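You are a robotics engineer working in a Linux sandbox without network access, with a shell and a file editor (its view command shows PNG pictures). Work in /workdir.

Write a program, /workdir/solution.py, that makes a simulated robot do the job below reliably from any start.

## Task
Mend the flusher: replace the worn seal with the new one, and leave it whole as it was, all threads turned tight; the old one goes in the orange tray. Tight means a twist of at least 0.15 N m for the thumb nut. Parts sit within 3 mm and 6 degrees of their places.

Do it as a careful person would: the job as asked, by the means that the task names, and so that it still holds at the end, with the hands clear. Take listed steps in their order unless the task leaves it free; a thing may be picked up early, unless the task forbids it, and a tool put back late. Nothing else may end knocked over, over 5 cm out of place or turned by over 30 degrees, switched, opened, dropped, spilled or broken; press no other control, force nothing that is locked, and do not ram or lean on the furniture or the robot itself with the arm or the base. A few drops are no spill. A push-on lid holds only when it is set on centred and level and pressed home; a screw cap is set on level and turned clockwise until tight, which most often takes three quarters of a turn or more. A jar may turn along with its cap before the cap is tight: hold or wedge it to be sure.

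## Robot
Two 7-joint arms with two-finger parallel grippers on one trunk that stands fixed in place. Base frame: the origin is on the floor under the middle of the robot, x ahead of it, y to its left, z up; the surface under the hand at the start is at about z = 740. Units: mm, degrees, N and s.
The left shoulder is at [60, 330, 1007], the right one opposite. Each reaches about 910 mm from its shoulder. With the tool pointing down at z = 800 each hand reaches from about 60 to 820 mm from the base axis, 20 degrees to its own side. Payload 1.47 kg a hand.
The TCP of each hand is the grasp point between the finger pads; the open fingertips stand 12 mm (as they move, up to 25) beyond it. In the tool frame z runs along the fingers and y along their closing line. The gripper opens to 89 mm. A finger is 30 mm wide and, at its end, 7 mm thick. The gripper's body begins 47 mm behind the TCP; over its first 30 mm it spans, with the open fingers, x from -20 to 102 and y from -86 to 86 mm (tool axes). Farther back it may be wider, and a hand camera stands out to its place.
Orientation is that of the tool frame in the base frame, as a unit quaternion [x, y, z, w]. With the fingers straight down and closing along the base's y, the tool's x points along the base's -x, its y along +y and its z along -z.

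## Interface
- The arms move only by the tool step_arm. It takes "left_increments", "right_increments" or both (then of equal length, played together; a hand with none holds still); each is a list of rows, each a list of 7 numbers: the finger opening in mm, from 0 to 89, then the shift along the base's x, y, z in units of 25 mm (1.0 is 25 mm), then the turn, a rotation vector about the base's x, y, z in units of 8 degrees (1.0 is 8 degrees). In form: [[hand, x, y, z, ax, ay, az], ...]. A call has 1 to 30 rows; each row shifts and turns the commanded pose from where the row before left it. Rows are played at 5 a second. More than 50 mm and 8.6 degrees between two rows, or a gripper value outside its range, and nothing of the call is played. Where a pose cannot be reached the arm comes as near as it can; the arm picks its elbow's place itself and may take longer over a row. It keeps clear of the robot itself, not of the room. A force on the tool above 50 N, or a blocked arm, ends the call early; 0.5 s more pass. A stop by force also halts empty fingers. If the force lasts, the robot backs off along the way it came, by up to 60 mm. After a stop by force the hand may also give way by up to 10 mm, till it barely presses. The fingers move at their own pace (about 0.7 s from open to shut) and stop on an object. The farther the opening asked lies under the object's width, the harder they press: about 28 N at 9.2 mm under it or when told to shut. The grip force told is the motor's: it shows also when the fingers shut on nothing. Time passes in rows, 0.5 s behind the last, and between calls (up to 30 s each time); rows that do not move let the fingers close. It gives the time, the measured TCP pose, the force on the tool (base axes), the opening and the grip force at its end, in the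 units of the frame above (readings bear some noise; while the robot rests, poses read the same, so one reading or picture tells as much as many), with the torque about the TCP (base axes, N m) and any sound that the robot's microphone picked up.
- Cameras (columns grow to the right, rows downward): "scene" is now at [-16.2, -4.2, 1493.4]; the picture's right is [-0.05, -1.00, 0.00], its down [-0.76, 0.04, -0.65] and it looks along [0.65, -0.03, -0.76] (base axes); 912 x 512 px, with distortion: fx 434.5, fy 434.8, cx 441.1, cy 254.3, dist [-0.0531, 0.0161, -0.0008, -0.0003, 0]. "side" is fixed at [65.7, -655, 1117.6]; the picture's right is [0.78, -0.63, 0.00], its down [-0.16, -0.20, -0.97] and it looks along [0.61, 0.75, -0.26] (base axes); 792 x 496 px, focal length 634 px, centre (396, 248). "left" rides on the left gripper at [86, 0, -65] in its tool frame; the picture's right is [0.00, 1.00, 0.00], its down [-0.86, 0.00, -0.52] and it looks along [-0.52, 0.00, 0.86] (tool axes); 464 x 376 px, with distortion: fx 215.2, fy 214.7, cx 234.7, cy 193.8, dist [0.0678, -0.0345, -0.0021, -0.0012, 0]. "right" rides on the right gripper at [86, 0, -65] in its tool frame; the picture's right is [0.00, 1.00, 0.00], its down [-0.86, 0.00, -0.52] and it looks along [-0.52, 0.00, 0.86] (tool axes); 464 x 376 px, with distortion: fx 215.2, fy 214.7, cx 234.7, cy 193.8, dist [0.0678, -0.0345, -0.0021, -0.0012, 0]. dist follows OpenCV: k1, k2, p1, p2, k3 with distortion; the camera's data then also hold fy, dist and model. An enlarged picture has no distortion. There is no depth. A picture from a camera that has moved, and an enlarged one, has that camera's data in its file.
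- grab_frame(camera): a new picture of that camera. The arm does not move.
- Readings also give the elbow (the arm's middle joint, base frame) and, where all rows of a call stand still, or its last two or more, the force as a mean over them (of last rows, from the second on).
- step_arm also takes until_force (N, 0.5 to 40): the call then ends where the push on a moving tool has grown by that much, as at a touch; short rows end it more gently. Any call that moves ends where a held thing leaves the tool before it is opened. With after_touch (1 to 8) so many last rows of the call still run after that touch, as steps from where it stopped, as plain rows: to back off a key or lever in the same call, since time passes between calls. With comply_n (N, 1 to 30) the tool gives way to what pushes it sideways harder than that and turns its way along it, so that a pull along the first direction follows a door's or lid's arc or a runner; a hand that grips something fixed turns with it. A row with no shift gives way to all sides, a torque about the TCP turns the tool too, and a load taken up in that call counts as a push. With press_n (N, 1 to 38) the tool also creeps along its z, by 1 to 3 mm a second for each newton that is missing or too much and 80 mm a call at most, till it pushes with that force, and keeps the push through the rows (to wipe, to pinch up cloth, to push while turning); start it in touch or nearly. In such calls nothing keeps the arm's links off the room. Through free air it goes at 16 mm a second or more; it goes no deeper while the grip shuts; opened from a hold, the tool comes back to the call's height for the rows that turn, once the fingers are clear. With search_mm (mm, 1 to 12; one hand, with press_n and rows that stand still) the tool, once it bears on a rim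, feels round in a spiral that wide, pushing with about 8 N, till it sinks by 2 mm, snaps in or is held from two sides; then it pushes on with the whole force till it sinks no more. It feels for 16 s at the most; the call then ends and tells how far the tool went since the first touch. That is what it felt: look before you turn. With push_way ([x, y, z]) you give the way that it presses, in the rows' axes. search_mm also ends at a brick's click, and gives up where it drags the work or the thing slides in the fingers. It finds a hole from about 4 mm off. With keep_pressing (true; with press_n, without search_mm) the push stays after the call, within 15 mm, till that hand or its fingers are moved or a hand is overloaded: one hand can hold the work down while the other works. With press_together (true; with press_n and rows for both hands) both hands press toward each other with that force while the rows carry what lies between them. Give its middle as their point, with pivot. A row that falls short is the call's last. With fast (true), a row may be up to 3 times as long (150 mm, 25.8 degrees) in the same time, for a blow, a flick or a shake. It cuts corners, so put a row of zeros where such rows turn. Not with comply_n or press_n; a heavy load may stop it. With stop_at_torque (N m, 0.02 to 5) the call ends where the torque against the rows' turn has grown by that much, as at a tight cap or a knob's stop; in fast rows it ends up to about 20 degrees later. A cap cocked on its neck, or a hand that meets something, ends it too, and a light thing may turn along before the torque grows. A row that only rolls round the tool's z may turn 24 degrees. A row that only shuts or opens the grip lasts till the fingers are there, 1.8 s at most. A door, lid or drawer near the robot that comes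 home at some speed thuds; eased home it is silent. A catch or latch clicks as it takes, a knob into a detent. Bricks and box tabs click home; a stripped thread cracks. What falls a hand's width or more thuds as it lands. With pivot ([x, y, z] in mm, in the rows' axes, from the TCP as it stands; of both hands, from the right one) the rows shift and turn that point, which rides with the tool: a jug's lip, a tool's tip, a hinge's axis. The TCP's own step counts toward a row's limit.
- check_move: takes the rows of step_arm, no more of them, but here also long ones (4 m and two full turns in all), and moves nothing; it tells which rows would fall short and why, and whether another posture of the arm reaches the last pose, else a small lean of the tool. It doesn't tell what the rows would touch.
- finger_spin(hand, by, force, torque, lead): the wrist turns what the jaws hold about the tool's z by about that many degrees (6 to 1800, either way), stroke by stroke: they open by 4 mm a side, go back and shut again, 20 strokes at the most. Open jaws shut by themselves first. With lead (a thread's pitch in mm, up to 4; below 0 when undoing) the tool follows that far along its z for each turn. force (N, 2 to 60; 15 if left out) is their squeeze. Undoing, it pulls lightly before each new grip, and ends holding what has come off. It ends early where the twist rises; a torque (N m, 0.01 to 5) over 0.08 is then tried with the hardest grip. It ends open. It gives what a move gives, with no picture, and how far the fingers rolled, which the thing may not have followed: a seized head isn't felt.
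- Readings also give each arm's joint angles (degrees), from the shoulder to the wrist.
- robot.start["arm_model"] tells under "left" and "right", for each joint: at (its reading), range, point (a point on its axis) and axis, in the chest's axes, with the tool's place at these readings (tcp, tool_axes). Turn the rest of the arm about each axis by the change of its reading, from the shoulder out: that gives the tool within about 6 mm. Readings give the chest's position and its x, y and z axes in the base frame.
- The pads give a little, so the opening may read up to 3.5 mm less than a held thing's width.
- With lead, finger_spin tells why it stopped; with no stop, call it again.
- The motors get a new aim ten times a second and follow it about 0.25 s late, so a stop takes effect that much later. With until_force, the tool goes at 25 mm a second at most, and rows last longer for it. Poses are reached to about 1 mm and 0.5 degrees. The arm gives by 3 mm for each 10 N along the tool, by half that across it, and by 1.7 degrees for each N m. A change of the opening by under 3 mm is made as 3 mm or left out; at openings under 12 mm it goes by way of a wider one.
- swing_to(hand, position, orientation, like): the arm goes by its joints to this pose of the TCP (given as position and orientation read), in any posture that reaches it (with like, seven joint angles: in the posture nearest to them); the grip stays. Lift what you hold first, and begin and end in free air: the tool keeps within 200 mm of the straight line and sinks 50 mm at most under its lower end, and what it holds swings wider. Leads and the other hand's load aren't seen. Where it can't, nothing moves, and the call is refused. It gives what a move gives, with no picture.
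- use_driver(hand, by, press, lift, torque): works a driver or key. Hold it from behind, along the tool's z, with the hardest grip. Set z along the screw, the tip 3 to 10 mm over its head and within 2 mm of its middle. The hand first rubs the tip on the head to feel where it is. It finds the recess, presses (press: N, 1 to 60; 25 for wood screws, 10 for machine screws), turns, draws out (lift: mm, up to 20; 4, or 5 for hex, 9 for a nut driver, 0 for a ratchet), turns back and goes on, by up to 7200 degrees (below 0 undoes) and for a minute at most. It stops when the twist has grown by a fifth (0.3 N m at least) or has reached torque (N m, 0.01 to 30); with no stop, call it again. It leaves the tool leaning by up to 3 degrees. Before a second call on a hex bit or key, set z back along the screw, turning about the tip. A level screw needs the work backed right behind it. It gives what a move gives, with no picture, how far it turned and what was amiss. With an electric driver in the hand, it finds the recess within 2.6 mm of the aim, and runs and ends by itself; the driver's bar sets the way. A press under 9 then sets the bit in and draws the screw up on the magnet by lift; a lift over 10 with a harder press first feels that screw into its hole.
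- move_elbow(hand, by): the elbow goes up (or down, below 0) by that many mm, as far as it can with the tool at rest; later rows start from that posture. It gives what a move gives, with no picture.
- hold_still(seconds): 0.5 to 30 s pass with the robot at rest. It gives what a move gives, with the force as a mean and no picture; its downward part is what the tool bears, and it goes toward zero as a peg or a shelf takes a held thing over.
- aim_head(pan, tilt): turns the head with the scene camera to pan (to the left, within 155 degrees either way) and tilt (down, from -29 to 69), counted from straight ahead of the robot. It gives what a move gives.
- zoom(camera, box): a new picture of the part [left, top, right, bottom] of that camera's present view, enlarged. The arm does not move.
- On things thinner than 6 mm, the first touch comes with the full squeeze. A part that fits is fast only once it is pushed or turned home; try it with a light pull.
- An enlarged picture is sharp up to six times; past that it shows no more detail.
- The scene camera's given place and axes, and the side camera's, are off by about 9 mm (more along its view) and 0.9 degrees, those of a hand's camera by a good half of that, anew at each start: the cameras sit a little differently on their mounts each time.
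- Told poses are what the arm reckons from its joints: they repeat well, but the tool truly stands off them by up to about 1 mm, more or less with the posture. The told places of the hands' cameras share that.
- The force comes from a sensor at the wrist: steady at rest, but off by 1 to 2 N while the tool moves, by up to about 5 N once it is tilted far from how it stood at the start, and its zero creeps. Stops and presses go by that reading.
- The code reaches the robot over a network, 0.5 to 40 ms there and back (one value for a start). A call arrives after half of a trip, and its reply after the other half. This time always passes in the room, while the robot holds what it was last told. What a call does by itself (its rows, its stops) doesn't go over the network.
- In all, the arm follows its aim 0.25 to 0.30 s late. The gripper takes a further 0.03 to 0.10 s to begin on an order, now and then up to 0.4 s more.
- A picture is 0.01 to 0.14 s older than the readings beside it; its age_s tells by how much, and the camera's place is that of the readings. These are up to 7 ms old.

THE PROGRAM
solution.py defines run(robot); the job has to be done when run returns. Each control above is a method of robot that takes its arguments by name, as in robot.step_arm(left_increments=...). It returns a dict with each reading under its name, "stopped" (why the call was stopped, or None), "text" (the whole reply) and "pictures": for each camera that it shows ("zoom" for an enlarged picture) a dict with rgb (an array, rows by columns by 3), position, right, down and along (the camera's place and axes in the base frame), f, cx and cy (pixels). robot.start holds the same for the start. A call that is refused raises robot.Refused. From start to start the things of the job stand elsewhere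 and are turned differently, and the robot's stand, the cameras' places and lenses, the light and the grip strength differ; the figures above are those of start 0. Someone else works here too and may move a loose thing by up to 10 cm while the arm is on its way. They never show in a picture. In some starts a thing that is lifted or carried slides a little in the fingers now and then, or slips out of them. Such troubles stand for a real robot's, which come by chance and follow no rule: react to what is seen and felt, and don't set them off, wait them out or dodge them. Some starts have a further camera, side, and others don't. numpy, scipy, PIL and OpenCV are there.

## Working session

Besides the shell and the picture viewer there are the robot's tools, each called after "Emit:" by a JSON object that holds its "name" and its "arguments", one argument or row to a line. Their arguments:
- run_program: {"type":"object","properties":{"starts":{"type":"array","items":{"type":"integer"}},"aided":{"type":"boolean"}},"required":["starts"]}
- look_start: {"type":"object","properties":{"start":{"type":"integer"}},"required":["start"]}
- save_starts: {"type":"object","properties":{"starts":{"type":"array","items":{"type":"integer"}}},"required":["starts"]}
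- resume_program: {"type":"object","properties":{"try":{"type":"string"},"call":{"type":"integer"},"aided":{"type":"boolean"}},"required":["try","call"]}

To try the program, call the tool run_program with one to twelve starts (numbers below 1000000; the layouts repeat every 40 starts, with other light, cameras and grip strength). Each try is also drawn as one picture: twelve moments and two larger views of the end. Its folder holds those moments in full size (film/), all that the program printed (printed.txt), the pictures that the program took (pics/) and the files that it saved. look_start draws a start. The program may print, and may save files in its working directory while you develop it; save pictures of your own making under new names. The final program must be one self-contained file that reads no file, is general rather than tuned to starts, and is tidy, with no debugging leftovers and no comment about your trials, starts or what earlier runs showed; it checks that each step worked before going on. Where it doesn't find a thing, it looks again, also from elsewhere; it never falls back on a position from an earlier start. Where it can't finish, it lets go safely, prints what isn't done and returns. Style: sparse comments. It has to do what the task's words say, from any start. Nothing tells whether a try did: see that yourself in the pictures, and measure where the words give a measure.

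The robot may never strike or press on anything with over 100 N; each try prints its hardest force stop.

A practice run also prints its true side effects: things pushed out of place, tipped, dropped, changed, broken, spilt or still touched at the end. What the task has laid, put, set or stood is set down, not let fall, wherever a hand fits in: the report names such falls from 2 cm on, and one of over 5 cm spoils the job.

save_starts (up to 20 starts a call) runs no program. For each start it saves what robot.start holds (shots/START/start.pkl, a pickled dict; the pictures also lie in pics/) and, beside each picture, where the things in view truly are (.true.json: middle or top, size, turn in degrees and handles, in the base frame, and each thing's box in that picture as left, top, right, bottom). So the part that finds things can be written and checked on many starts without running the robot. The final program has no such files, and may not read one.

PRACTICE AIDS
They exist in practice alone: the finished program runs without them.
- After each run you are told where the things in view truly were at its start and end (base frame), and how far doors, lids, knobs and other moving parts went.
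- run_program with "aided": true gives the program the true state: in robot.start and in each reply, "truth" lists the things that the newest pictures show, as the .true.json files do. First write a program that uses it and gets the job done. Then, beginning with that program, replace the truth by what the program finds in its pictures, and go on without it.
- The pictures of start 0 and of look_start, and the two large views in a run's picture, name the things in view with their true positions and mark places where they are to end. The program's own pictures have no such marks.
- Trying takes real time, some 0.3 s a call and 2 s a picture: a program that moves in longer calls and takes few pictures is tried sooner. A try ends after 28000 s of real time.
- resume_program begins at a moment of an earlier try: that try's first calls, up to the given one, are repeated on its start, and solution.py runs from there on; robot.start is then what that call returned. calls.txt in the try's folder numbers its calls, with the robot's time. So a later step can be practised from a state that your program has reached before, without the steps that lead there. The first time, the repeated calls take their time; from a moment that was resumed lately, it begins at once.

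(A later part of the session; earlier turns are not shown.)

```bash
cd /workdir/dev; cat p2_arm.py p3_plan.py
```

```text
from p1_vision import *  #D


# ---------------------------------------------------------------- arms

class Trouble(Exception):
    """A step didn't work; it can be tried again."""


class Lost(Trouble):
    """What the hand held has left it."""


Pose = namedtuple("Pose", "place axes")


def tool(heading, tilt=0.0):
    """Fingers down and leaning by tilt towards the heading, on which side the camera is."""
    return turn(heading * UP) @ np.diag([1.0, -1.0, -1.0]) @ turn([0, tilt, 0])


def heading_of(pose):
    return float(np.degrees(np.arctan2(pose.axes[0, 1], -pose.axes[1, 1])))


def raised(pose, z):
    return Pose(pose.place + z * UP, pose.axes)


def between(a, b, share):
    return Pose(a.place + share * (b.place - a.place), turn(share * rotvec(b.axes @ a.axes.T)) @ a.axes)


def angle(a, b):
    return float(np.linalg.norm(rotvec(b.axes @ a.axes.T)))


def hand_balls(opening):
    """The hand as balls (x, y, z, radius) in the tool frame."""
    tip, half = fingertip(opening), opening / 2
    balls = [(0, 0, -71, 24), (0, 0, -160, 48), (0, 0, -220, 52), (85, 0, -80, 25), (55, 0, -115, 22),
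             (-45, 0, -115, 26)]
    for s in (1, -1):
        for back, r in ((4, 4), (13, 5), (25, 7), (42, 10)):
            balls += [(x, s * (half + r), tip - back, r) for x in (r - 15, 0, 15 - r)]
        balls += [(0, s * (half + 20), tip - 65, 21), (0, s * 35, -71, 24), (0, s * 25, -110, 42)]
    return np.array(balls, float)


def enlarged(robot, camera, view, points):
    """A picture of that part of the view which holds the points."""
    pixels = np.clip(view.project(points), 0, view.size)
    low, high = pixels.min(0), pixels.max(0)
    half = np.clip(((high - low) / view.size).max(), 1 / 6, 1) * view.size / 2
    middle = np.clip((low + high) / 2, half, view.size - half)
    box = [int(round(n)) for n in (*(middle - half), *(middle + half))]
    return robot.zoom(camera=camera, box=box)["pictures"]["zoom"]


class Arm:
    def __init__(self, robot, side):
        self.robot, self.side = robot, side
        model = robot.start["arm_model"][side]
        joints = np.array(model["point"])
        self.shoulder = robot.start["chest position"] + joints[1] @ np.array(robot.start["chest axes"])
        self.upper, self.fore = np.linalg.norm(joints[[3, 5]] - joints[[1, 3]], axis=1)
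        hand = model["tcp"] - joints[5]
        self.drop, self.jut = abs(hand @ model["axis"][6]), np.linalg.norm(np.cross(hand, model["axis"][6]))
        self.swivel = round(model["axis"][0][2])
        self.read(robot.start)
        self.aim, self.opening = self.told, min(self.width, 89.0)
        self.lens = View(robot.start["pictures"][side])
        self.lens_pose = Pose((self.lens.told - self.told.place) @ self.told.axes, self.told.axes.T @ self.lens.told_axes)
        self.mount = np.zeros(6)
        self.calibrated = False
        self.part = None
        self.hold = None

    def read(self, reply):
        side = self.side
        self.told = Pose(np.array(reply[side + "_position"], float),
                         Rotation.from_quat(reply[side + "_orientation"]).as_matrix())
        self.force = np.array(reply[side + "_ft_force"], float)
        self.torque = np.array(reply[side + "_wrist_torque"], float)
        self.width = reply[side + "_gripper_width"]
        self.elbow = np.array(reply[side + "_elbow"], float)
        self.joints = np.array(reply[side + "_joint angles"], float)
        self.stopped = reply.get("stopped") or ""
        self.text = reply["text"]

    def heading(self, point):
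        return float(np.degrees(np.arctan2(*(point - self.shoulder)[1::-1])))

    def skeleton(self, pose):
        """Elbow and wrist with the elbow up, and how much reach is to spare."""
        along = pose.axes[:, 2]
        flange = pose.place - self.drop * along
        wrist = flange - self.jut * unit(np.cross(along, np.cross(at(flange - self.shoulder, 0), -UP)))
        length = np.linalg.norm(wrist - self.shoulder)
        way = (wrist - self.shoulder) / length
        out = (self.upper ** 2 - self.fore ** 2 + length ** 2) / (2 * length)
        elbow = self.shoulder + out * way + np.sqrt(max(self.upper ** 2 - out ** 2, 0)) * unit(UP - way[2] * way)
        return elbow, wrist, min(self.upper + self.fore - length, apart(wrist, self.shoulder) - 130)

    def balls(self, pose, opening):
        """Hand and forearm. With the two nearly in line, the wrist may stand on any side of the hand."""
        elbow, wrist, _ = self.skeleton(pose)
        hand = hand_balls(opening)
        hand[:, :3] = pose.place + hand[:, :3] @ pose.axes.T
        flange, bend = pose.place - self.drop * pose.axes[:, 2], np.cross(unit(wrist - elbow), pose.axes[:, 2])
        centres = [*np.linspace(elbow, wrist, 9), wrist + 45 * unit(bend), wrist - 45 * unit(bend), flange]
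        radii = [60] * 11 + [np.interp(np.linalg.norm(bend), [0.55, 0.75], [self.jut + 95, 50])]
        return np.vstack([hand, np.column_stack([centres, radii])])

    def play(self, goal, step, **options):
        """A straight move of the aim, in rows of step mm; tells whether it ran to its end."""
        shift, spin = goal.place - self.aim.place, rotvec(goal.axes @ self.aim.axes.T)
        count = int(max(1, np.ceil(np.linalg.norm(shift) / step - 1e-6), np.ceil(np.linalg.norm(spin) / 8)))
        row = [float(n) for n in (self.opening, *(shift / count / 25), *(spin / count / 8))]
        for done in range(0, count, 30):
            self.read(self.robot.step_arm(**{self.side + "_increments": [row] * min(30, count - done)}, **options))
            if self.stopped:
                break
        on_line = self.aim.place + unit(shift) * ((self.told.place - self.aim.place) @ unit(shift))
        if not self.stopped:
            self.aim = goal
        elif np.linalg.norm(on_line - self.told.place) < 2 and np.linalg.norm(spin) < 1:
            self.aim = Pose(on_line, goal.axes)
        else:
            self.aim = self.told
        self.check_hold()
        return not self.stopped

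    def held(self):
        """Where the held part's base and axis are."""
        return self.told.place + self.told.axes @ self.hold.base, self.told.axes @ self.hold.axis

    def check_hold(self):
        if self.part and self.width < self.part.width - 8:
            part, self.part = self.part, None
            part.lose(self.held()[0])
            raise Lost(f"the {part.name} has left the hand")

    def move(self, goal, step=40.0):
        """A move through free air."""
        if self.skeleton(goal)[2] < 2 < self.skeleton(self.aim)[2]:
            raise Trouble(f"the {self.side} arm doesn't reach")
        arrived = self.play(goal, step)
        gap, off = np.linalg.norm(self.told.place - self.aim.place), angle(self.told, self.aim)
        self.aim = between(self.aim, self.told, 1.0 if gap > 1.5 or off > 1 else 0.25)
        if not arrived or gap > 6 or off > 4:
            raise Trouble(f"the {self.side} arm didn't get where it was sent ({self.stopped or 'fell short'})")

    def feel(self, goal, force=4.0, step=5.0):
        """A slow move that ends at a touch; tells whether it got through untouched."""
        return self.play(goal, step, until_force=force)

    def grip(self, opening):
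        self.opening = float(np.clip(opening, 0, 89))
        self.play(self.aim, 1.0)

    def let_go(self, opening):
        self.part = None
        self.grip(opening)

    def rest(self, seconds=0.5):
        self.read(self.robot.hold_still(seconds=seconds))

    def spin(self, **options):
        self.read(self.robot.finger_spin(hand=self.side, **options))
        self.aim, self.opening = self.told, min(self.width, 89.0)

    def swing(self, goal):
        """By the joints, into the posture with the elbow up and the wrist in the middle of its range."""
        like = [self.swivel * self.heading(goal.place), -20.0, 0.0, 100.0, 0.0, 90.0, 0.0]
        self.read(self.robot.swing_to(hand=self.side, position=goal.place.tolist(), like=like,
                                      orientation=Rotation.from_matrix(goal.axes).as_quat().tolist()))
        self.aim = self.told

    def lift_elbow(self):
        if self.skeleton(self.told)[0][2] - self.elbow[2] > 25:
            self.read(self.robot.move_elbow(hand=self.side, by=300))
            self.aim = self.told

    def look(self, points=None):
        """A view from the hand's camera, enlarged to the points if some are given."""
        if points is None:
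            picture = self.robot.grab_frame(camera=self.side)["pictures"][self.side]
        else:
            self.lens.told = self.told.place + self.told.axes @ self.lens_pose.place
            self.lens.told_axes = self.told.axes @ self.lens_pose.axes
            self.lens.set_mount(self.mount)
            picture = enlarged(self.robot, self.side, self.lens, points)
        view = View(picture, self.mount, (*self.told, self.width))
        if self.part:
            view.load = (self.part.shape, *self.held())
        return view
from p2_arm import *  #D


# ---------------------------------------------------------------- parts and paths

Hold = namedtuple("Hold", "base axis")
ROD = SEAT.height
# the table, a tray, the boss in the spares tray
FLOORS = (TABLE, TABLE + 4, TABLE + 14)


def skin(shape, base, axis=UP, gap=8.0):
    """Points all over the shape."""
    points = []
    for d in shape.drums:
        rings = [(d.r, z) for z in np.linspace(d.low, d.high, 2 + int((d.high - d.low) / gap))]
        rings += [(r, z) for r in np.arange(d.r - gap, 0, -gap) for z in (d.low, d.high)]
        for r, z in rings:
            a = np.linspace(0, 2 * np.pi, 4 + int(2 * np.pi * r / gap), endpoint=False)
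            points.append(np.column_stack([r * np.cos(a), r * np.sin(a), np.full(len(a), z)]))
    return base + np.vstack(points) @ frame_of(axis).T


def around(points, margin):
    return (points[:, None] + margin * np.array([[1, 0, 0], [-1, 0, 0], [0, 1, 0], [0, -1, 0]])).reshape(-1, 3)


def tilt_of(axis):
    """How far the tool has to lean for this axis of its frame to point up."""
    return float(np.degrees(np.arctan2(axis[0], -axis[2])))


def low_corner(tilt, opening):
    """The fingertips' lowest point in the tool frame."""
    return np.array([-15 * np.clip(tilt / 20, -1, 1), 0, fingertip(opening)])


def pose_for(hold, base, heading):
    """The tool's pose in which what it holds stands upright at base."""
    axes = tool(heading, tilt_of(hold.axis))
    return Pose(base - axes @ hold.base, axes)


class Part:
    """home: its underside's height in the flusher; entries: heights at which it has to thread onto something.
    The pads meet it at level above its underside, bite from their ends and inset from their middles."""

    def __init__(self, name, shape, colour, home, level, bite, tilts=(0, 10, 22), entries=(), inset=0.0):
        self.name, self.shape, self.colour, self.home = name, shape, colour, home
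        self.level, self.bite, self.tilts, self.entries, self.inset = level, bite, tilts, (ROD, *entries), inset
        self.width = 2 * max(d.r for d in shape.drums if d.low <= level <= d.high)
        self.reversible = shape.drums[0].bore == shape.drums[0].mouth
        self.base, self.axis, self.last_seen = None, UP, None
        self.rests, self.offset = home, np.zeros(3)
        self.checked, self.fast, self.strayed = True, True, False

    def lose(self, near):
        self.base, self.last_seen, self.strayed = None, near, True

    def middle(self, base, axis):
        return base + self.shape.height / 2 * axis

    def floor(self):
        return skin(self.shape, self.base, self.axis)[:, 2].min()

    def resting(self, spot, axis):
        """Its base when it rests on the spot with its axis that way."""
        base = spot - self.shape.height / 2 * axis
        return base + (spot[2] - skin(self.shape, base, axis)[:, 2].min()) * UP

    def tumbles(self):
        """The ways its axis can point once it has fallen over."""
        if self.shape is SEAL:
            return []
        slope = (self.shape.drums[-1].r - self.shape.drums[0].r) / (self.shape.height - 4)
        ways = np.radians(np.arange(0, 180 if self.reversible else 360, 15))
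        return [unit([np.cos(a), np.sin(a), slope]) for a in ways] + [-UP] * (not self.reversible)

    def shows(self, view, shape, base, axis):
        """Whether the picture has its colour there."""
        frame = frame_of(axis)
        points = skin(shape, base, axis, 3.0)
        points = points[~shape.hides((points - base) @ frame, (view.eye - base) @ frame) & ~view.behind_hand(points)]
        points = points[view.inside(view.project(points))]
        return len(points) > 10 and coloured(view.colour_at(points), self.colour, 0.2).mean() > 0.3

    def holds(self, on_floor=False):
        """The ways to hold it upright. Only a seal that isn't on a floor has room for the fingertips below it."""
        holds = []
        for tilt in self.tilts + ((0,) if on_floor and self.shape is SEAL else ()):
            axis = np.array([np.sin(np.radians(tilt)), 0, -np.cos(np.radians(tilt))])
            corner = low_corner(tilt, self.width)
            base = np.array([self.inset, 0, corner[2] - self.bite]) - self.level * axis
            if self.shape is not SEAL:
                base -= max(2 - (corner - base) @ axis, 0) * axis
            elif on_floor:
                base = corner - 1.2 * axis
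            holds.append(Hold(base, axis))
        return holds

    def held_at(self, pose, base, axis):
        """The hold that fingers at this pose get; they draw the part to their middle."""
        hold = Hold((base - pose.place) @ pose.axes, axis @ pose.axes)
        if self.reversible and hold.axis[2] > 0:
            hold = Hold(hold.base + self.shape.height * hold.axis, -hold.axis)
        return Hold(hold.base * [1, 0, 1], unit(hold.axis * [1, 0, 1]))

    def stance(self, hold):
        """The hold by which to put it down, and how far it is from upright then: the hand leans only so far."""
        quarter = next(q for q in (0, 90, -90, 180) if -42 < tilt_of(turn([0, q, 0]) @ hold.axis) < 67)
        up, middle = turn([0, quarter, 0]) @ hold.axis, self.middle(*hold)
        return Hold(middle + ((skin(self.shape, *hold) - middle) @ up).min() * up, up), abs(quarter)

    def put(self, pose, hold, floor):
        """Notes how it rests once it is let go from that pose."""
        base, axis = pose.place + pose.axes @ hold.base, pose.axes @ hold.axis
        self.axis = axis if lean(axis) > 20 else UP
        self.base = self.resting(at(self.middle(base, axis), floor), self.axis)

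    def askew_after(self, grasp):
        return self.stance(self.held_at(grasp, self.base, self.axis))[1]

    def righting_grasps(self, outward):
        """Poses in which to take it once it has fallen over, first those from which it can be stood up."""
        lying = abs(self.axis[2]) < 0.7
        point = self.base + self.axis * (self.level if lying else min(self.shape.height / 2, 15))
        along = np.degrees(np.arctan2(self.axis[1], self.axis[0])) - outward if lying else 0.0
        poses = []
        for tilt in (55, -35, 60, -39, 0, 20, -20, 38):
            for swing in sorted(((along + 180) % 360 - 180, along % 360 - 180), key=abs):
                if abs(swing) < 125:
                    axes = tool(outward + swing, tilt)
                    tip = at(point, max(point[2] - 10, self.floor() + 2))
                    poses.append(Pose(tip - axes @ low_corner(tilt, self.width), axes))
        return sorted(poses, key=self.askew_after)


class Room:
    """What an arm has to keep clear of, as points."""

    def __init__(self, arm, points, opening, laden):
        self.arm, self.tree = arm, cKDTree(np.vstack(points))
        self.opening = opening or (arm.width if arm.part else arm.opening)
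        self.load = skin(arm.part.shape, *arm.hold, gap=10.0) if laden else np.zeros((0, 3))

    def clearance(self, pose, floor=False):
        if self.arm.skeleton(pose)[2] < 7:
            return -100.0
        balls = self.arm.balls(pose, self.opening)
        centres = np.vstack([balls[:, :3], pose.place + self.load @ pose.axes.T])
        radii = np.append(balls[:, 3], np.full(len(self.load), 2.0))
        gaps = self.tree.query(centres, distance_upper_bound=radii.max() + 40)[0] - radii
        heights = (centres[:, 2] - TABLE - np.minimum(radii, 60))[floor | (radii > 12)]
        return float(min(gaps.min(), heights.min() * (1 if floor else 2), 40))

    def choose(self, holds, base, rises):
        """The hold and pose for a part at base that leave most room on the way up, facing outward if they can."""
        best = (0.0, None, None)
        for swing in (0, 20, -20, 40, -40, 65, -65, 90, -90):
            for hold in holds:
                pose = pose_for(hold, base, self.arm.heading(base) + swing)
                room = min(self.clearance(raised(pose, z)) for z in np.linspace(*rises, 5))
                merit = min(room, 14) - abs(swing) / 40
                if room > 1 and (best[1] is None or merit > best[0]):
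                    best = (merit, hold, pose)
            if best[0] >= 14 - abs(swing) / 40:
                break
        return best[1:]

    def path(self, start, end):
        """The shortest of some simple paths that keeps clear, as its corners, or None."""
        a, b = start.place, end.place
        across = unit(np.cross(b - a, UP))
        routes = [[]]
        for z in max(a[2], b[2]) + np.array([0, 20, 50, 90, 140, 200, 270, 340]):
            routes += [[at(a, z)], [at(b, z)], [at(a, z), at(b, z)]]
            routes += [[at(a + share * (b - a) + side * across, z)]
                       for share in (0.25, 0.5, 0.75) for side in (0, 90, -90, 180, -180)]
            routes += [[at(a, min(z, a[2] + 90)), at((a + b) / 2 + side * across, z), at(b, min(z, b[2] + 90))]
                       for side in (0, 120, -120)]
        ends = self.clearance(start, True), self.clearance(end, True)
        best = (-12.0, None)

        def cost(route):
            legs = np.diff([a, *route, b], axis=0)
            slanting = np.minimum(np.linalg.norm(legs[:, :2], axis=1), np.abs(legs[:, 2]))
            return np.linalg.norm(legs, axis=1).sum() + np.maximum(slanting - 25, 0).sum()

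        for route in sorted(routes, key=cost):
            corners = np.array([a, *route, b])
            legs = np.linalg.norm(np.diff(corners, axis=0), axis=1)
            shares = np.cumsum(np.linalg.norm(np.diff(corners[:, :2], axis=0), axis=1) + 1e-3)
            poses = [start] + [Pose(p, between(start, end, s / shares[-1]).axes) for p, s in zip(corners[1:], shares)]
            worst = np.inf
            for i, leg in enumerate(legs):
                for share in np.linspace(0, 1, 2 + int(max(leg / 14, angle(*poses[i:i + 2]) / 8)))[1:]:
                    gone = legs[:i].sum() + share * leg
                    wanted = min(20, *(c + 0.3 * max(s - 30, 0) for c, s in zip(ends, (gone, legs.sum() - gone))))
                    worst = min(worst, self.clearance(between(*poses[i:i + 2], share), True) - max(wanted, -20) + 2)
                    if worst <= best[0]:
                        break
                if worst <= best[0]:
                    break
            if worst > best[0]:
                best = (worst, [p for p, before in zip(poses[1:], poses)
                                if np.linalg.norm(p.place - before.place) > 0.05 or angle(p, before) > 0.05])
            if worst >= 0:
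                break
        return best[1]
```

```bash
cd /workdir/dev; sed -n 1,400p p4_job.py
```

```text
from p3_plan import *  #D
from dbg import log, err, Spy, keep, save_state, restore  #D


# ---------------------------------------------------------------- the job

SURE = 0.38
HOVER = 62.0
TRAY = Shape(Drum(92, 0, 25))
PITCH, THREAD, STROKE, TIGHT = 1.25, 8.0, 150.0, 0.15
HOPS = [r * np.array([np.cos(a), np.sin(a), 0]) for r, n in ((0, 1), (0.9, 5), (1.8, 8))
        for a in r + np.linspace(0, 2 * np.pi, n, endpoint=False)]


class Job:
    def __init__(self, robot):
        self.robot = robot
        self.arms = [Arm(robot, "left"), Arm(robot, "right")]
        self.worn = Part("worn seal", SEAL, "dark", 50, 3, 5.5, tilts=(34, 44), inset=-6)
        self.new = Part("new seal", SEAL, "red", 50, 3, 5.5, tilts=(34, 44), inset=-6)
        self.tube = Part("lift tube", TUBE, "white", 56, 38, 15)
        self.float = Part("float", FLOAT, "yellow", 72, 18, 10, entries=(110,))
        self.cage = Part("valve cage", CAGE, "blue", 35, 62, 12, entries=(100, 68))
        self.nut = Part("thumb nut", NUT, "white", 118, 7, 4.5, tilts=(0,))
        self.cap = Part("rod cap", CAP, "green", 136, 10, 7)
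        self.wanted = [self.new, self.tube, self.float, self.cage, self.nut, self.cap]
        self.stack = [self.worn, *self.wanted[1:]]
        self.parts = [self.worn, *self.wanted]
        self.flusher = self.tray = self.spares = self.arm = self.table = None
        self.leaflet = np.zeros((0, 3))
        self.bad_spots, self.false_finds = [], []

    def other(self, arm):
        return self.arms[arm is self.arms[0]]

    def built(self, but=None):
        return sum((p.shape.raised(p.rests) for p in self.stack if p is not but), SEAT)

    def loose(self):
        held = [arm.part for arm in self.arms]
        return [p for p in self.parts if p not in self.stack and p not in held]

    def discarded(self):
        return self.worn in self.loose() and self.worn.base is not None and apart(self.worn.base, self.tray) < 38

    def things(self, but=()):
        points = [self.leaflet] + [skin(p.shape, p.base, p.axis) for p in self.loose()
                                   if p not in but and p.base is not None]
        if "flusher" not in but:
            points.append(skin(self.built(), self.flusher))
        for name, place in (("tray", self.tray), ("spares", self.spares)):
            if name not in but:
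                points.append(skin(TRAY, at(place, TABLE), gap=12.0))
        return points

    def room(self, arm, but=(), opening=None, others_pose=None):
        balls = self.other(arm).balls(others_pose or self.aside(self.other(arm)), 89)
        ways = unit(grid(*[[-1, 0, 1]] * 3))
        points = self.things(but) + [(balls[:, None, :3] + balls[:, None, 3:] * ways).reshape(-1, 3)]
        return Room(arm, points, opening, arm.part and arm.part not in but)

    # ------------------------------------------------------------ getting about

    def route(self, arm, goal):
        poses = self.room(arm, others_pose=self.other(arm).told).path(arm.aim, goal)
        if poses is None:
            raise Trouble(f"the {arm.side} arm has no clear path")
        return poses

    def travel(self, arm, goal):
        """Through free air, and by feel wherever it goes down among the things on the table."""
        self.give_way(self.other(arm))
        for pose in self.route(arm, goal):
            if pose.place[2] > min(arm.aim.place[2] - 15, TABLE + 130):
                arm.move(pose, 28.0 if arm.part else 42.0)
            elif not arm.feel(pose, 7):
                self.bad_spots.append(at(pose.place, TABLE)[None])
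                arm.feel(raised(arm.aim, 30), 7)
                raise Trouble("something is in the hand's way")
            arm.lift_elbow()

    def aside(self, arm):
        place = arm.shoulder + [270, np.sign(arm.shoulder[1]) * 120, 125]
        return Pose(place, tool(arm.heading(place)))

    def give_way(self, arm):
        if np.linalg.norm(arm.aim.place - self.aside(arm).place) > 20:
            for pose in self.route(arm, self.aside(arm)):
                arm.move(pose)

    def withdraw(self, arm):
        """Straight up, till the fingers are above what stands close by."""
        points = np.vstack(self.things())
        close = points[np.linalg.norm((points - arm.aim.place)[:, :2], axis=1) < 50]
        rise = close[:, 2].max(initial=TABLE + 15) + 40 - arm.aim.place[2]
        if rise > 0 and not any(arm.feel(goal, 8) for goal in [raised(arm.aim, rise)] * 2):
            raise Trouble("the hand is caught")

    def vantage(self, arm, point, swing=0.0):
        """A free pose at the point or above it, from which the camera sees what lies below."""
        room = self.room(arm)
        poses = (Pose(point + z * UP, tool(arm.heading(point), tilt) @ turn([0, 0, swing]))
                 for z in (0, 70, 140) for tilt in (0, 10, 20, 32))
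        return next((pose for pose in poses if room.clearance(pose) > 8), None)

    # ------------------------------------------------------------ finding things

    def survey(self):
        """Finds the things of the job, the leaflet and the free table with the head's camera."""
        for arm in sorted(self.arms, key=lambda arm: -abs(arm.told.place[1])):
            goal = self.aside(arm)
            if arm.aim.place[2] < goal.place[2] - 10:
                arm.play(Pose(at(arm.aim.place, goal.place[2]), arm.aim.axes), 40.0)
            arm.swing(goal)
        flusher = seal = tray = board = table = None
        for pan, tilt in ((0, 48), (15, 42), (-15, 42), (30, 55), (-30, 55)):
            self.robot.aim_head(pan=pan, tilt=tilt)
            view = View(self.robot.grab_frame(camera="scene")["pictures"]["scene"])
            if flusher is None:
                flusher = next((at(p, TABLE) for p in patches(view, "blue", TABLE + 80, 4300) if self.untried(p)), None)
            if seal is None:
                seal = next((p - 4 * UP for p in patches(view, "red", TABLE + 18, 1550)), None)
            if tray is None:
                trays = (tray_in(view, p, 30) for p in patches(view, "orange", TABLE + 15, 15000))
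                tray = next((place for place, whole in trays if whole), None)
            if flusher is not None:
                board = board or leaflet_in(view, flusher)
                table = table or bare_table(view, flusher)
            if board and seal is not None and tray is not None:
                break
        for name, place in (("flusher", flusher), ("new seal", seal), ("orange tray", tray)):
            if place is None:
                raise Trouble(f"the {name} can't be found")
        self.settle(flusher, seal, tray, table, board)

    def settle(self, flusher, seal, tray, table, board):
        self.flusher, self.new.base, self.spares, self.tray, self.table = flusher, seal, seal, tray, table
        if board:
            face = grid(np.linspace(0, 1, 26), np.linspace(-225, 225, 36))
            sheets = [np.column_stack([152 * face[:, 0] + x, face[:, 1], z * face[:, 0]]) for x, z in ((-8, 272), (45, 0))]
            self.leaflet = board[0] + np.vstack(sheets) @ turn(board[1] * UP).T
        self.arm = min(self.arms, key=lambda arm: max(apart(arm.shoulder, p) for p in (flusher, seal)))
        log("survey", self.arm.side, err("valve seat", self.flusher), err("new seal", self.new.base), err("orange tray", self.tray), board)  #D

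    def untried(self, place):
        return sum(apart(place, p) < 20 for p in self.false_finds) < 2

    def calibrate(self, arm, shape, guess, axis=UP):
        """Works out how the camera sits on the hand from several views of one thing; gives that thing's place."""
        arm.grip(89)
        views, places = [], []
        for swing, height, radius in ((0, 80, 50), (50, 35, 16), (-50, 35, 16), (0, 35, 16), (25, 60, 16)):
            points = skin(shape, guess, axis)
            pose = self.vantage(arm, at(guess, points[:, 2].max() + height), swing)
            if pose is None or len(views) == 4:
                continue
            self.travel(arm, pose)
            for reach in (radius, 130):
                view = arm.look(around(points[(points - guess) @ axis > shape.brim - 35], reach))
                fits = search(view, shape, guess, reach, 14, axis)
                log("cal", swing, reach, [(f.base - guess, round(f.score, 2)) for f in fits[:1]])  #D
                if fits and fits[0].score > SURE:
                    if apart(fits[0].base, guess) > 25:
                        views, places = [], []
                    views.append(view)
                    places.append(fits[0].base)
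                    guess = at(fits[0].base, guess[2])
                    break
        if len(views) >= 3:
            rows = np.vstack([np.hstack([np.eye(3)[:, :2], -view.axes]) for view in views])
            solved = np.linalg.lstsq(rows, (np.array(places) - guess).ravel(), rcond=None)[0]
            fit = refine(views, shape, guess + at(solved, 0), axis, mount=arm.mount + np.append(solved[2:], np.zeros(3)),
                         loose=1.0, reaches=(7, 6, 5, 4, 3, 2, 1.5, 1.5))
            log("mount", fit.mount, round(fit.score, 2), err("valve seat" if shape is not SEAL else "worn seal", fit.base))  #D
            if fit.score > SURE:
                arm.mount, arm.calibrated = fit.mount, True
                return fit.base
        return guess if views else None

    def meet_flusher(self, arm):
        place = self.calibrate(arm, self.built(), self.flusher)
        if place is not None:
            self.flusher = place
        elif self.arm.calibrated:
            self.seek_flusher()
        else:
            self.false_finds.append(self.flusher)
            self.give_way(arm)
            self.arm = None
            raise Trouble("the flusher isn't where it seemed to be")

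    def overviews(self, near):
        """Spots on the table, the nearest first, each with a view from above it."""
        places, edge = self.table
        spots = [spot for spot in grid([300.0, 500.0, 700.0], span(600, 200), [TABLE])
                 if np.linalg.norm(places[edge > 0] - spot, axis=1).min() < 100]
        for spot in [at(near, TABLE), *sorted(spots, key=lambda spot: apart(spot, near))]:
            arm = min(self.arms, key=lambda a: max(apart(a.shoulder, spot), 720) + (a is not self.arm))
            if not arm.part:
                arm.opening = 89.0
            pose = self.vantage(arm, spot + (ROD + (110 if arm.part else 50)) * UP)
            if pose is not None:
                self.travel(arm, pose)
                yield spot, arm.look(around(spot[None], 170))

    def flusher_in(self, view, near, radius):
        """The flusher's place; its last part may be anywhere on the rod."""
        shapes = [self.built()]
        for part in self.stack[-1:]:
            shapes.insert(0, self.built(part).amid(Shape(Drum(part.shape.radius, part.home, ROD + 20))))
        for part in [p for p in self.stack if p.shape.radius > 20][-1:]:
            shapes.append(part.shape.raised(part.rests).amid(self.built(part)))
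        for shape in shapes:
            fits = search(view, shape, near, radius)
            log("  flusher", radius, [round(f.score, 2) for f in fits], fits and err("valve seat", fits[0].base))  #D
            if fits and fits[0].score > SURE + 0.06:
                return fits[0].base
        return None

    def sight_flusher(self, arm):
        """Measures the flusher's place from where the hand is; gives the view, or None if it had to be sought."""
        built = self.built()
        frame = Shape(Drum(34, built.brim - 12, built.brim), Drum(8, built.brim, built.height))
        for radius in (4, 25):
            view = arm.look(around(skin(frame, self.flusher), radius))
            place = self.flusher_in(view, self.flusher, radius)
            if place is not None:
                self.flusher = place
                return view
        self.seek_flusher()
        return None

    def seek_flusher(self):
        for spot, view in self.overviews(self.flusher):
            place = self.flusher_in(view, spot, 150)
            if place is not None:
                self.flusher = place
                return
        raise Trouble("the flusher can't be found")

    def sight_rod(self, arm):
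        """The parts have play on the rod, so the aim is taken from its tip."""
        tip = Shape(Drum(4, ROD - 12, ROD, 1.2))
        view = arm.look(around(skin(tip, self.flusher), 4))
        fit = search(view, tip.amid(self.built()), self.flusher, 2.0)[0]
        log("  rod", round(fit.score, 2), fit.base - self.flusher, err("valve seat", fit.base))  #D
        keep("rod", view, base=fit.base)  #D
        if fit.score > SURE and apart(fit.base, self.flusher) < 2.5:
            self.flusher = fit.base

    def on_rod(self, view, part):
        """Where the part shows on the rod, if it does."""
        keep("level", view, name=part.name, flusher=self.flusher, stack=[(p.name, p.rests) for p in self.stack])  #D
        shifts = grid(span(2, 0.7), span(2, 0.7), [0.0])
        starts = []
        for level in part.home + np.append(0, np.arange(1.6, ROD + 3 - part.home, 0.8)):
            shape = part.shape.amid(self.built(part).raised(-level))
            scores = sweep(view, shape, self.flusher + level * UP, UP, shifts, 0.7)
            starts.append((scores.max(), shape, self.flusher + level * UP + shifts[scores.argmax()]))
        home = refine([view], *starts[0][1:], give=(1, 1, 0.1))
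        away = max((refine([view], *start[1:], give=(1, 1, 2)) for start in sorted(starts, key=lambda s: s[0])[-4:]),
                   key=lambda fit: fit.score)
        fit = home if home.score > away.score - 0.1 else away
        log("  level", part.name, round(home.score, 2), round(away.score, 2), away.base - self.flusher - part.home * UP, "home" if fit is home else "AWAY")  #D
        shape = part.shape.amid(self.built(part).raised(TABLE - fit.base[2]))
        return fit.base if fit.score > SURE and part.shows(view, shape, fit.base, UP) else None

    def spot_part(self, view, part, near, radius, axes, floors):
        """Looks for the part at rest within radius of near; tells whether it is there, and notes how it lies."""
        others = [self.flusher] + [p.middle(p.base, p.axis) for p in self.loose() if p is not part and p.base is not None]
        best = 0.0
        for axis in axes:
            lying = abs(axis[2]) < 0.7
            for floor in floors[:1] if lying and radius > 50 else floors:
                start = part.resting(at(near, floor), axis)
                for fit in search(view, part.shape, start, radius, axis=axis, tip=5.0 * lying, keep=2):
                    middle = part.middle(fit.base, fit.axis)
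                    merit = fit.score * len(view.edges_of(part.shape, fit.base, fit.axis, 1.2)[0]) ** 0.3
                    if (merit > best and fit.score > SURE + 0.07 * (radius > 50)
                            and all(apart(middle, p) > 14 for p in others) and (radius < 50 or self.untried(middle))
                            and part.shows(view, part.shape, fit.base, fit.axis)):
                        best, part.base, part.axis = merit, fit.base, fit.axis
                        score = fit.score  #D
        log("  spot", part.name, radius, len(axes), best and (round(score, 2), round(part.floor() - TABLE, 1), part.axis, err(part.name, part.middle(part.base, part.axis) - part.shape.height / 2 * UP, part)))  #D
        return best > 0

    def sight_part(self, arm, part):
        """Measures a loose part's place from where the hand is."""
        middle = part.middle(part.base, part.axis)
        axes = [part.axis, -part.axis] if part.strayed and not part.reversible else [part.axis]
        floors = sorted({round(part.floor()), *FLOORS})
        for radius in (8, 30):
            view = arm.look(around(skin(part.shape, part.base, part.axis), radius))
            keep("part", view, name=part.name, base=part.base, axis=part.axis)  #D
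            if self.spot_part(view, part, middle, radius, axes, floors):
                part.strayed = part.strayed and lean(part.axis) > 20
                if part is self.new and part.floor() > TABLE + 10:
                    self.spares = part.base
                return
        self.false_finds.append(middle)
        part.lose(middle)
        raise Lost(f"the {part.name} isn't where it was")

    def sight_hold(self, arm):
        """Measures how the part sits in the fingers; tells whether it has slid."""
        part, (place, axes) = arm.part, arm.told
        base, axis = arm.held()
        shape = SEAL.squeezed(axes, (arm.width + 0.7) / part.width) if part.shape is SEAL else part.shape
        view = arm.look(around(skin(part.shape, base, axis), 9))
        view.load = None
        keep("hold", view, base=base, axis=axis, name=part.name)  #D
        still = refine([view], shape, base, axis, (1, 1, 0.1), 0.1, reaches=(5, 4, 3, 2, 1.5, 1.5))
        shifts = grid(span(13, 0.7), [0.0], span(13, 0.7)) @ axes.T + axes[:, 1] * ((still.base - base) @ axes[:, 1])
        starts = []
        for tilt in span(30, 5):
            way = turn(tilt * axes[:, 1]) @ axis
            middle = base + part.level * (axis - way)
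            scores = sweep(view, shape, middle, way, shifts, 0.7)
            starts.append((scores.max(), middle + shifts[scores.argmax()], way))
        slid = max((refine([view], shape, b, way, (3, 3, 3), 3.0) for _, b, way in sorted(starts, key=lambda s: s[0])[-4:]),
                   key=lambda fit: fit.score)
        fit = slid if slid.score > still.score + (0.22 if part.shape is SEAL else 0.12) else still
        log("  hold", part.name, round(still.score, 2), (still.base - base) @ axes, "|", round(slid.score, 2), (slid.base - base) @ axes, np.degrees((slid.axis - axis) @ axes), "SLID" if fit is slid else "", "true", err(part.name, fit.base, part))  #D
        if fit.score > SURE - 0.1:
            arm.hold = Hold((fit.base - place) @ axes, fit.axis @ axes)
        return fit is slid

    def seek(self, part):
        """Looks for a part that has slipped or been moved: on the rod, close by, then all over the table."""
        near = part.last_seen
        if apart(near, self.flusher) < 45 and near[2] > TABLE + 30:
            part.rests, part.checked, part.fast = max(ROD + 12 - part.shape.height, part.home), False, False
            self.stack.append(part)
            return
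        for spot, view in self.overviews(near):
            keep("over", view, name=part.name, spot=spot)  #D
            ledges = [TABLE + 18] + [TABLE + self.nut.home] * (self.cage in self.stack)
            floors = [*FLOORS, *ledges * (apart(spot, self.flusher) < 150)]
            if any(self.spot_part(view, part, spot, 150, axes, floors) for axes in ([UP], part.tumbles())):
                return
        self.false_finds = []
        raise Trouble(f"the {part.name} can't be found")

    # ------------------------------------------------------------ at the flusher

    def over_flusher(self, arm, holds, part, rises, hover, back=0.0):
        """Brings the hand over the flusher and sights it; gives the view and the pose for the part at height 0."""
        for _ in range(5):
            before = self.flusher
            pose = self.room(arm, ["flusher"], part.width + 16).choose(holds, before, rises)[1]
            if pose is None:
                raise Trouble("the flusher is out of reach")
            if not arm.part:
                arm.opening = part.width + 16
            self.travel(arm, Pose(pose.place + hover * UP - back * unit(at(pose.axes[:, 0], 0)), pose.axes))
            view = self.sight_flusher(arm)
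            if view and apart(before, self.flusher) < 4:
                if self.cap not in self.stack:
                    self.sight_rod(arm)
                return view, Pose(pose.place + self.flusher - before, pose.axes)
        raise Trouble("the flusher doesn't hold still")

    def over_part(self, arm, part):
        """Opens the hand over the uppermost part on the rod and measures where that sits."""
        hover = self.built().height + 18 - part.level + part.bite
        view, pose = self.over_flusher(arm, part.holds(), part, (min(part.rests, ROD - 20), ROD + 8), hover)
        place = self.on_rod(view, part)
        if place is None:
            self.stack.remove(part)
            part.lose(self.flusher)
            raise Lost(f"the {part.name} isn't on the rod")
        level = place[2] - TABLE
        part.rests = part.home if level < part.home + 1.5 else level
        part.offset, part.checked = at(place - self.flusher, 0), True
        return pose

    def reach_down(self, arm, pose, part):
        arm.move(Pose(at(pose.place, arm.aim.place[2]), pose.axes), 20.0)
        if not arm.feel(pose, 6):
            raise Trouble(f"the fingers met something on the way to the {part.name}")

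    def close_on(self, arm, part, base, axis=UP):
        arm.grip(part.width - 12)
        arm.part, arm.hold = part, part.held_at(arm.told, base, axis)
        log("  grip", part.name, arm.width, arm.force)  #D
        arm.check_hold()

    def slide(self, arm, z, slack, pushes):
        """Moves the held part along the rod till the TCP is at z, giving way sideways each time it rubs."""
        for force, step in pushes:
            if arm.feel(Pose(at(arm.aim.place, z), arm.aim.axes), force, step):
                return True
            log("   rubs", arm.part.name, round(z - arm.aim.place[2], 1), arm.force - slack)  #D
            arm.play(Pose(arm.aim.place + np.clip(0.4 * at(arm.force - slack, 0), -0.7, 0.7), arm.aim.axes), 1.0)
        return False

    def take_off(self, arm, part):
        pose = self.over_part(arm, part)
        if part is self.cap:
            pose = Pose(pose.place + part.offset, pose.axes)
```

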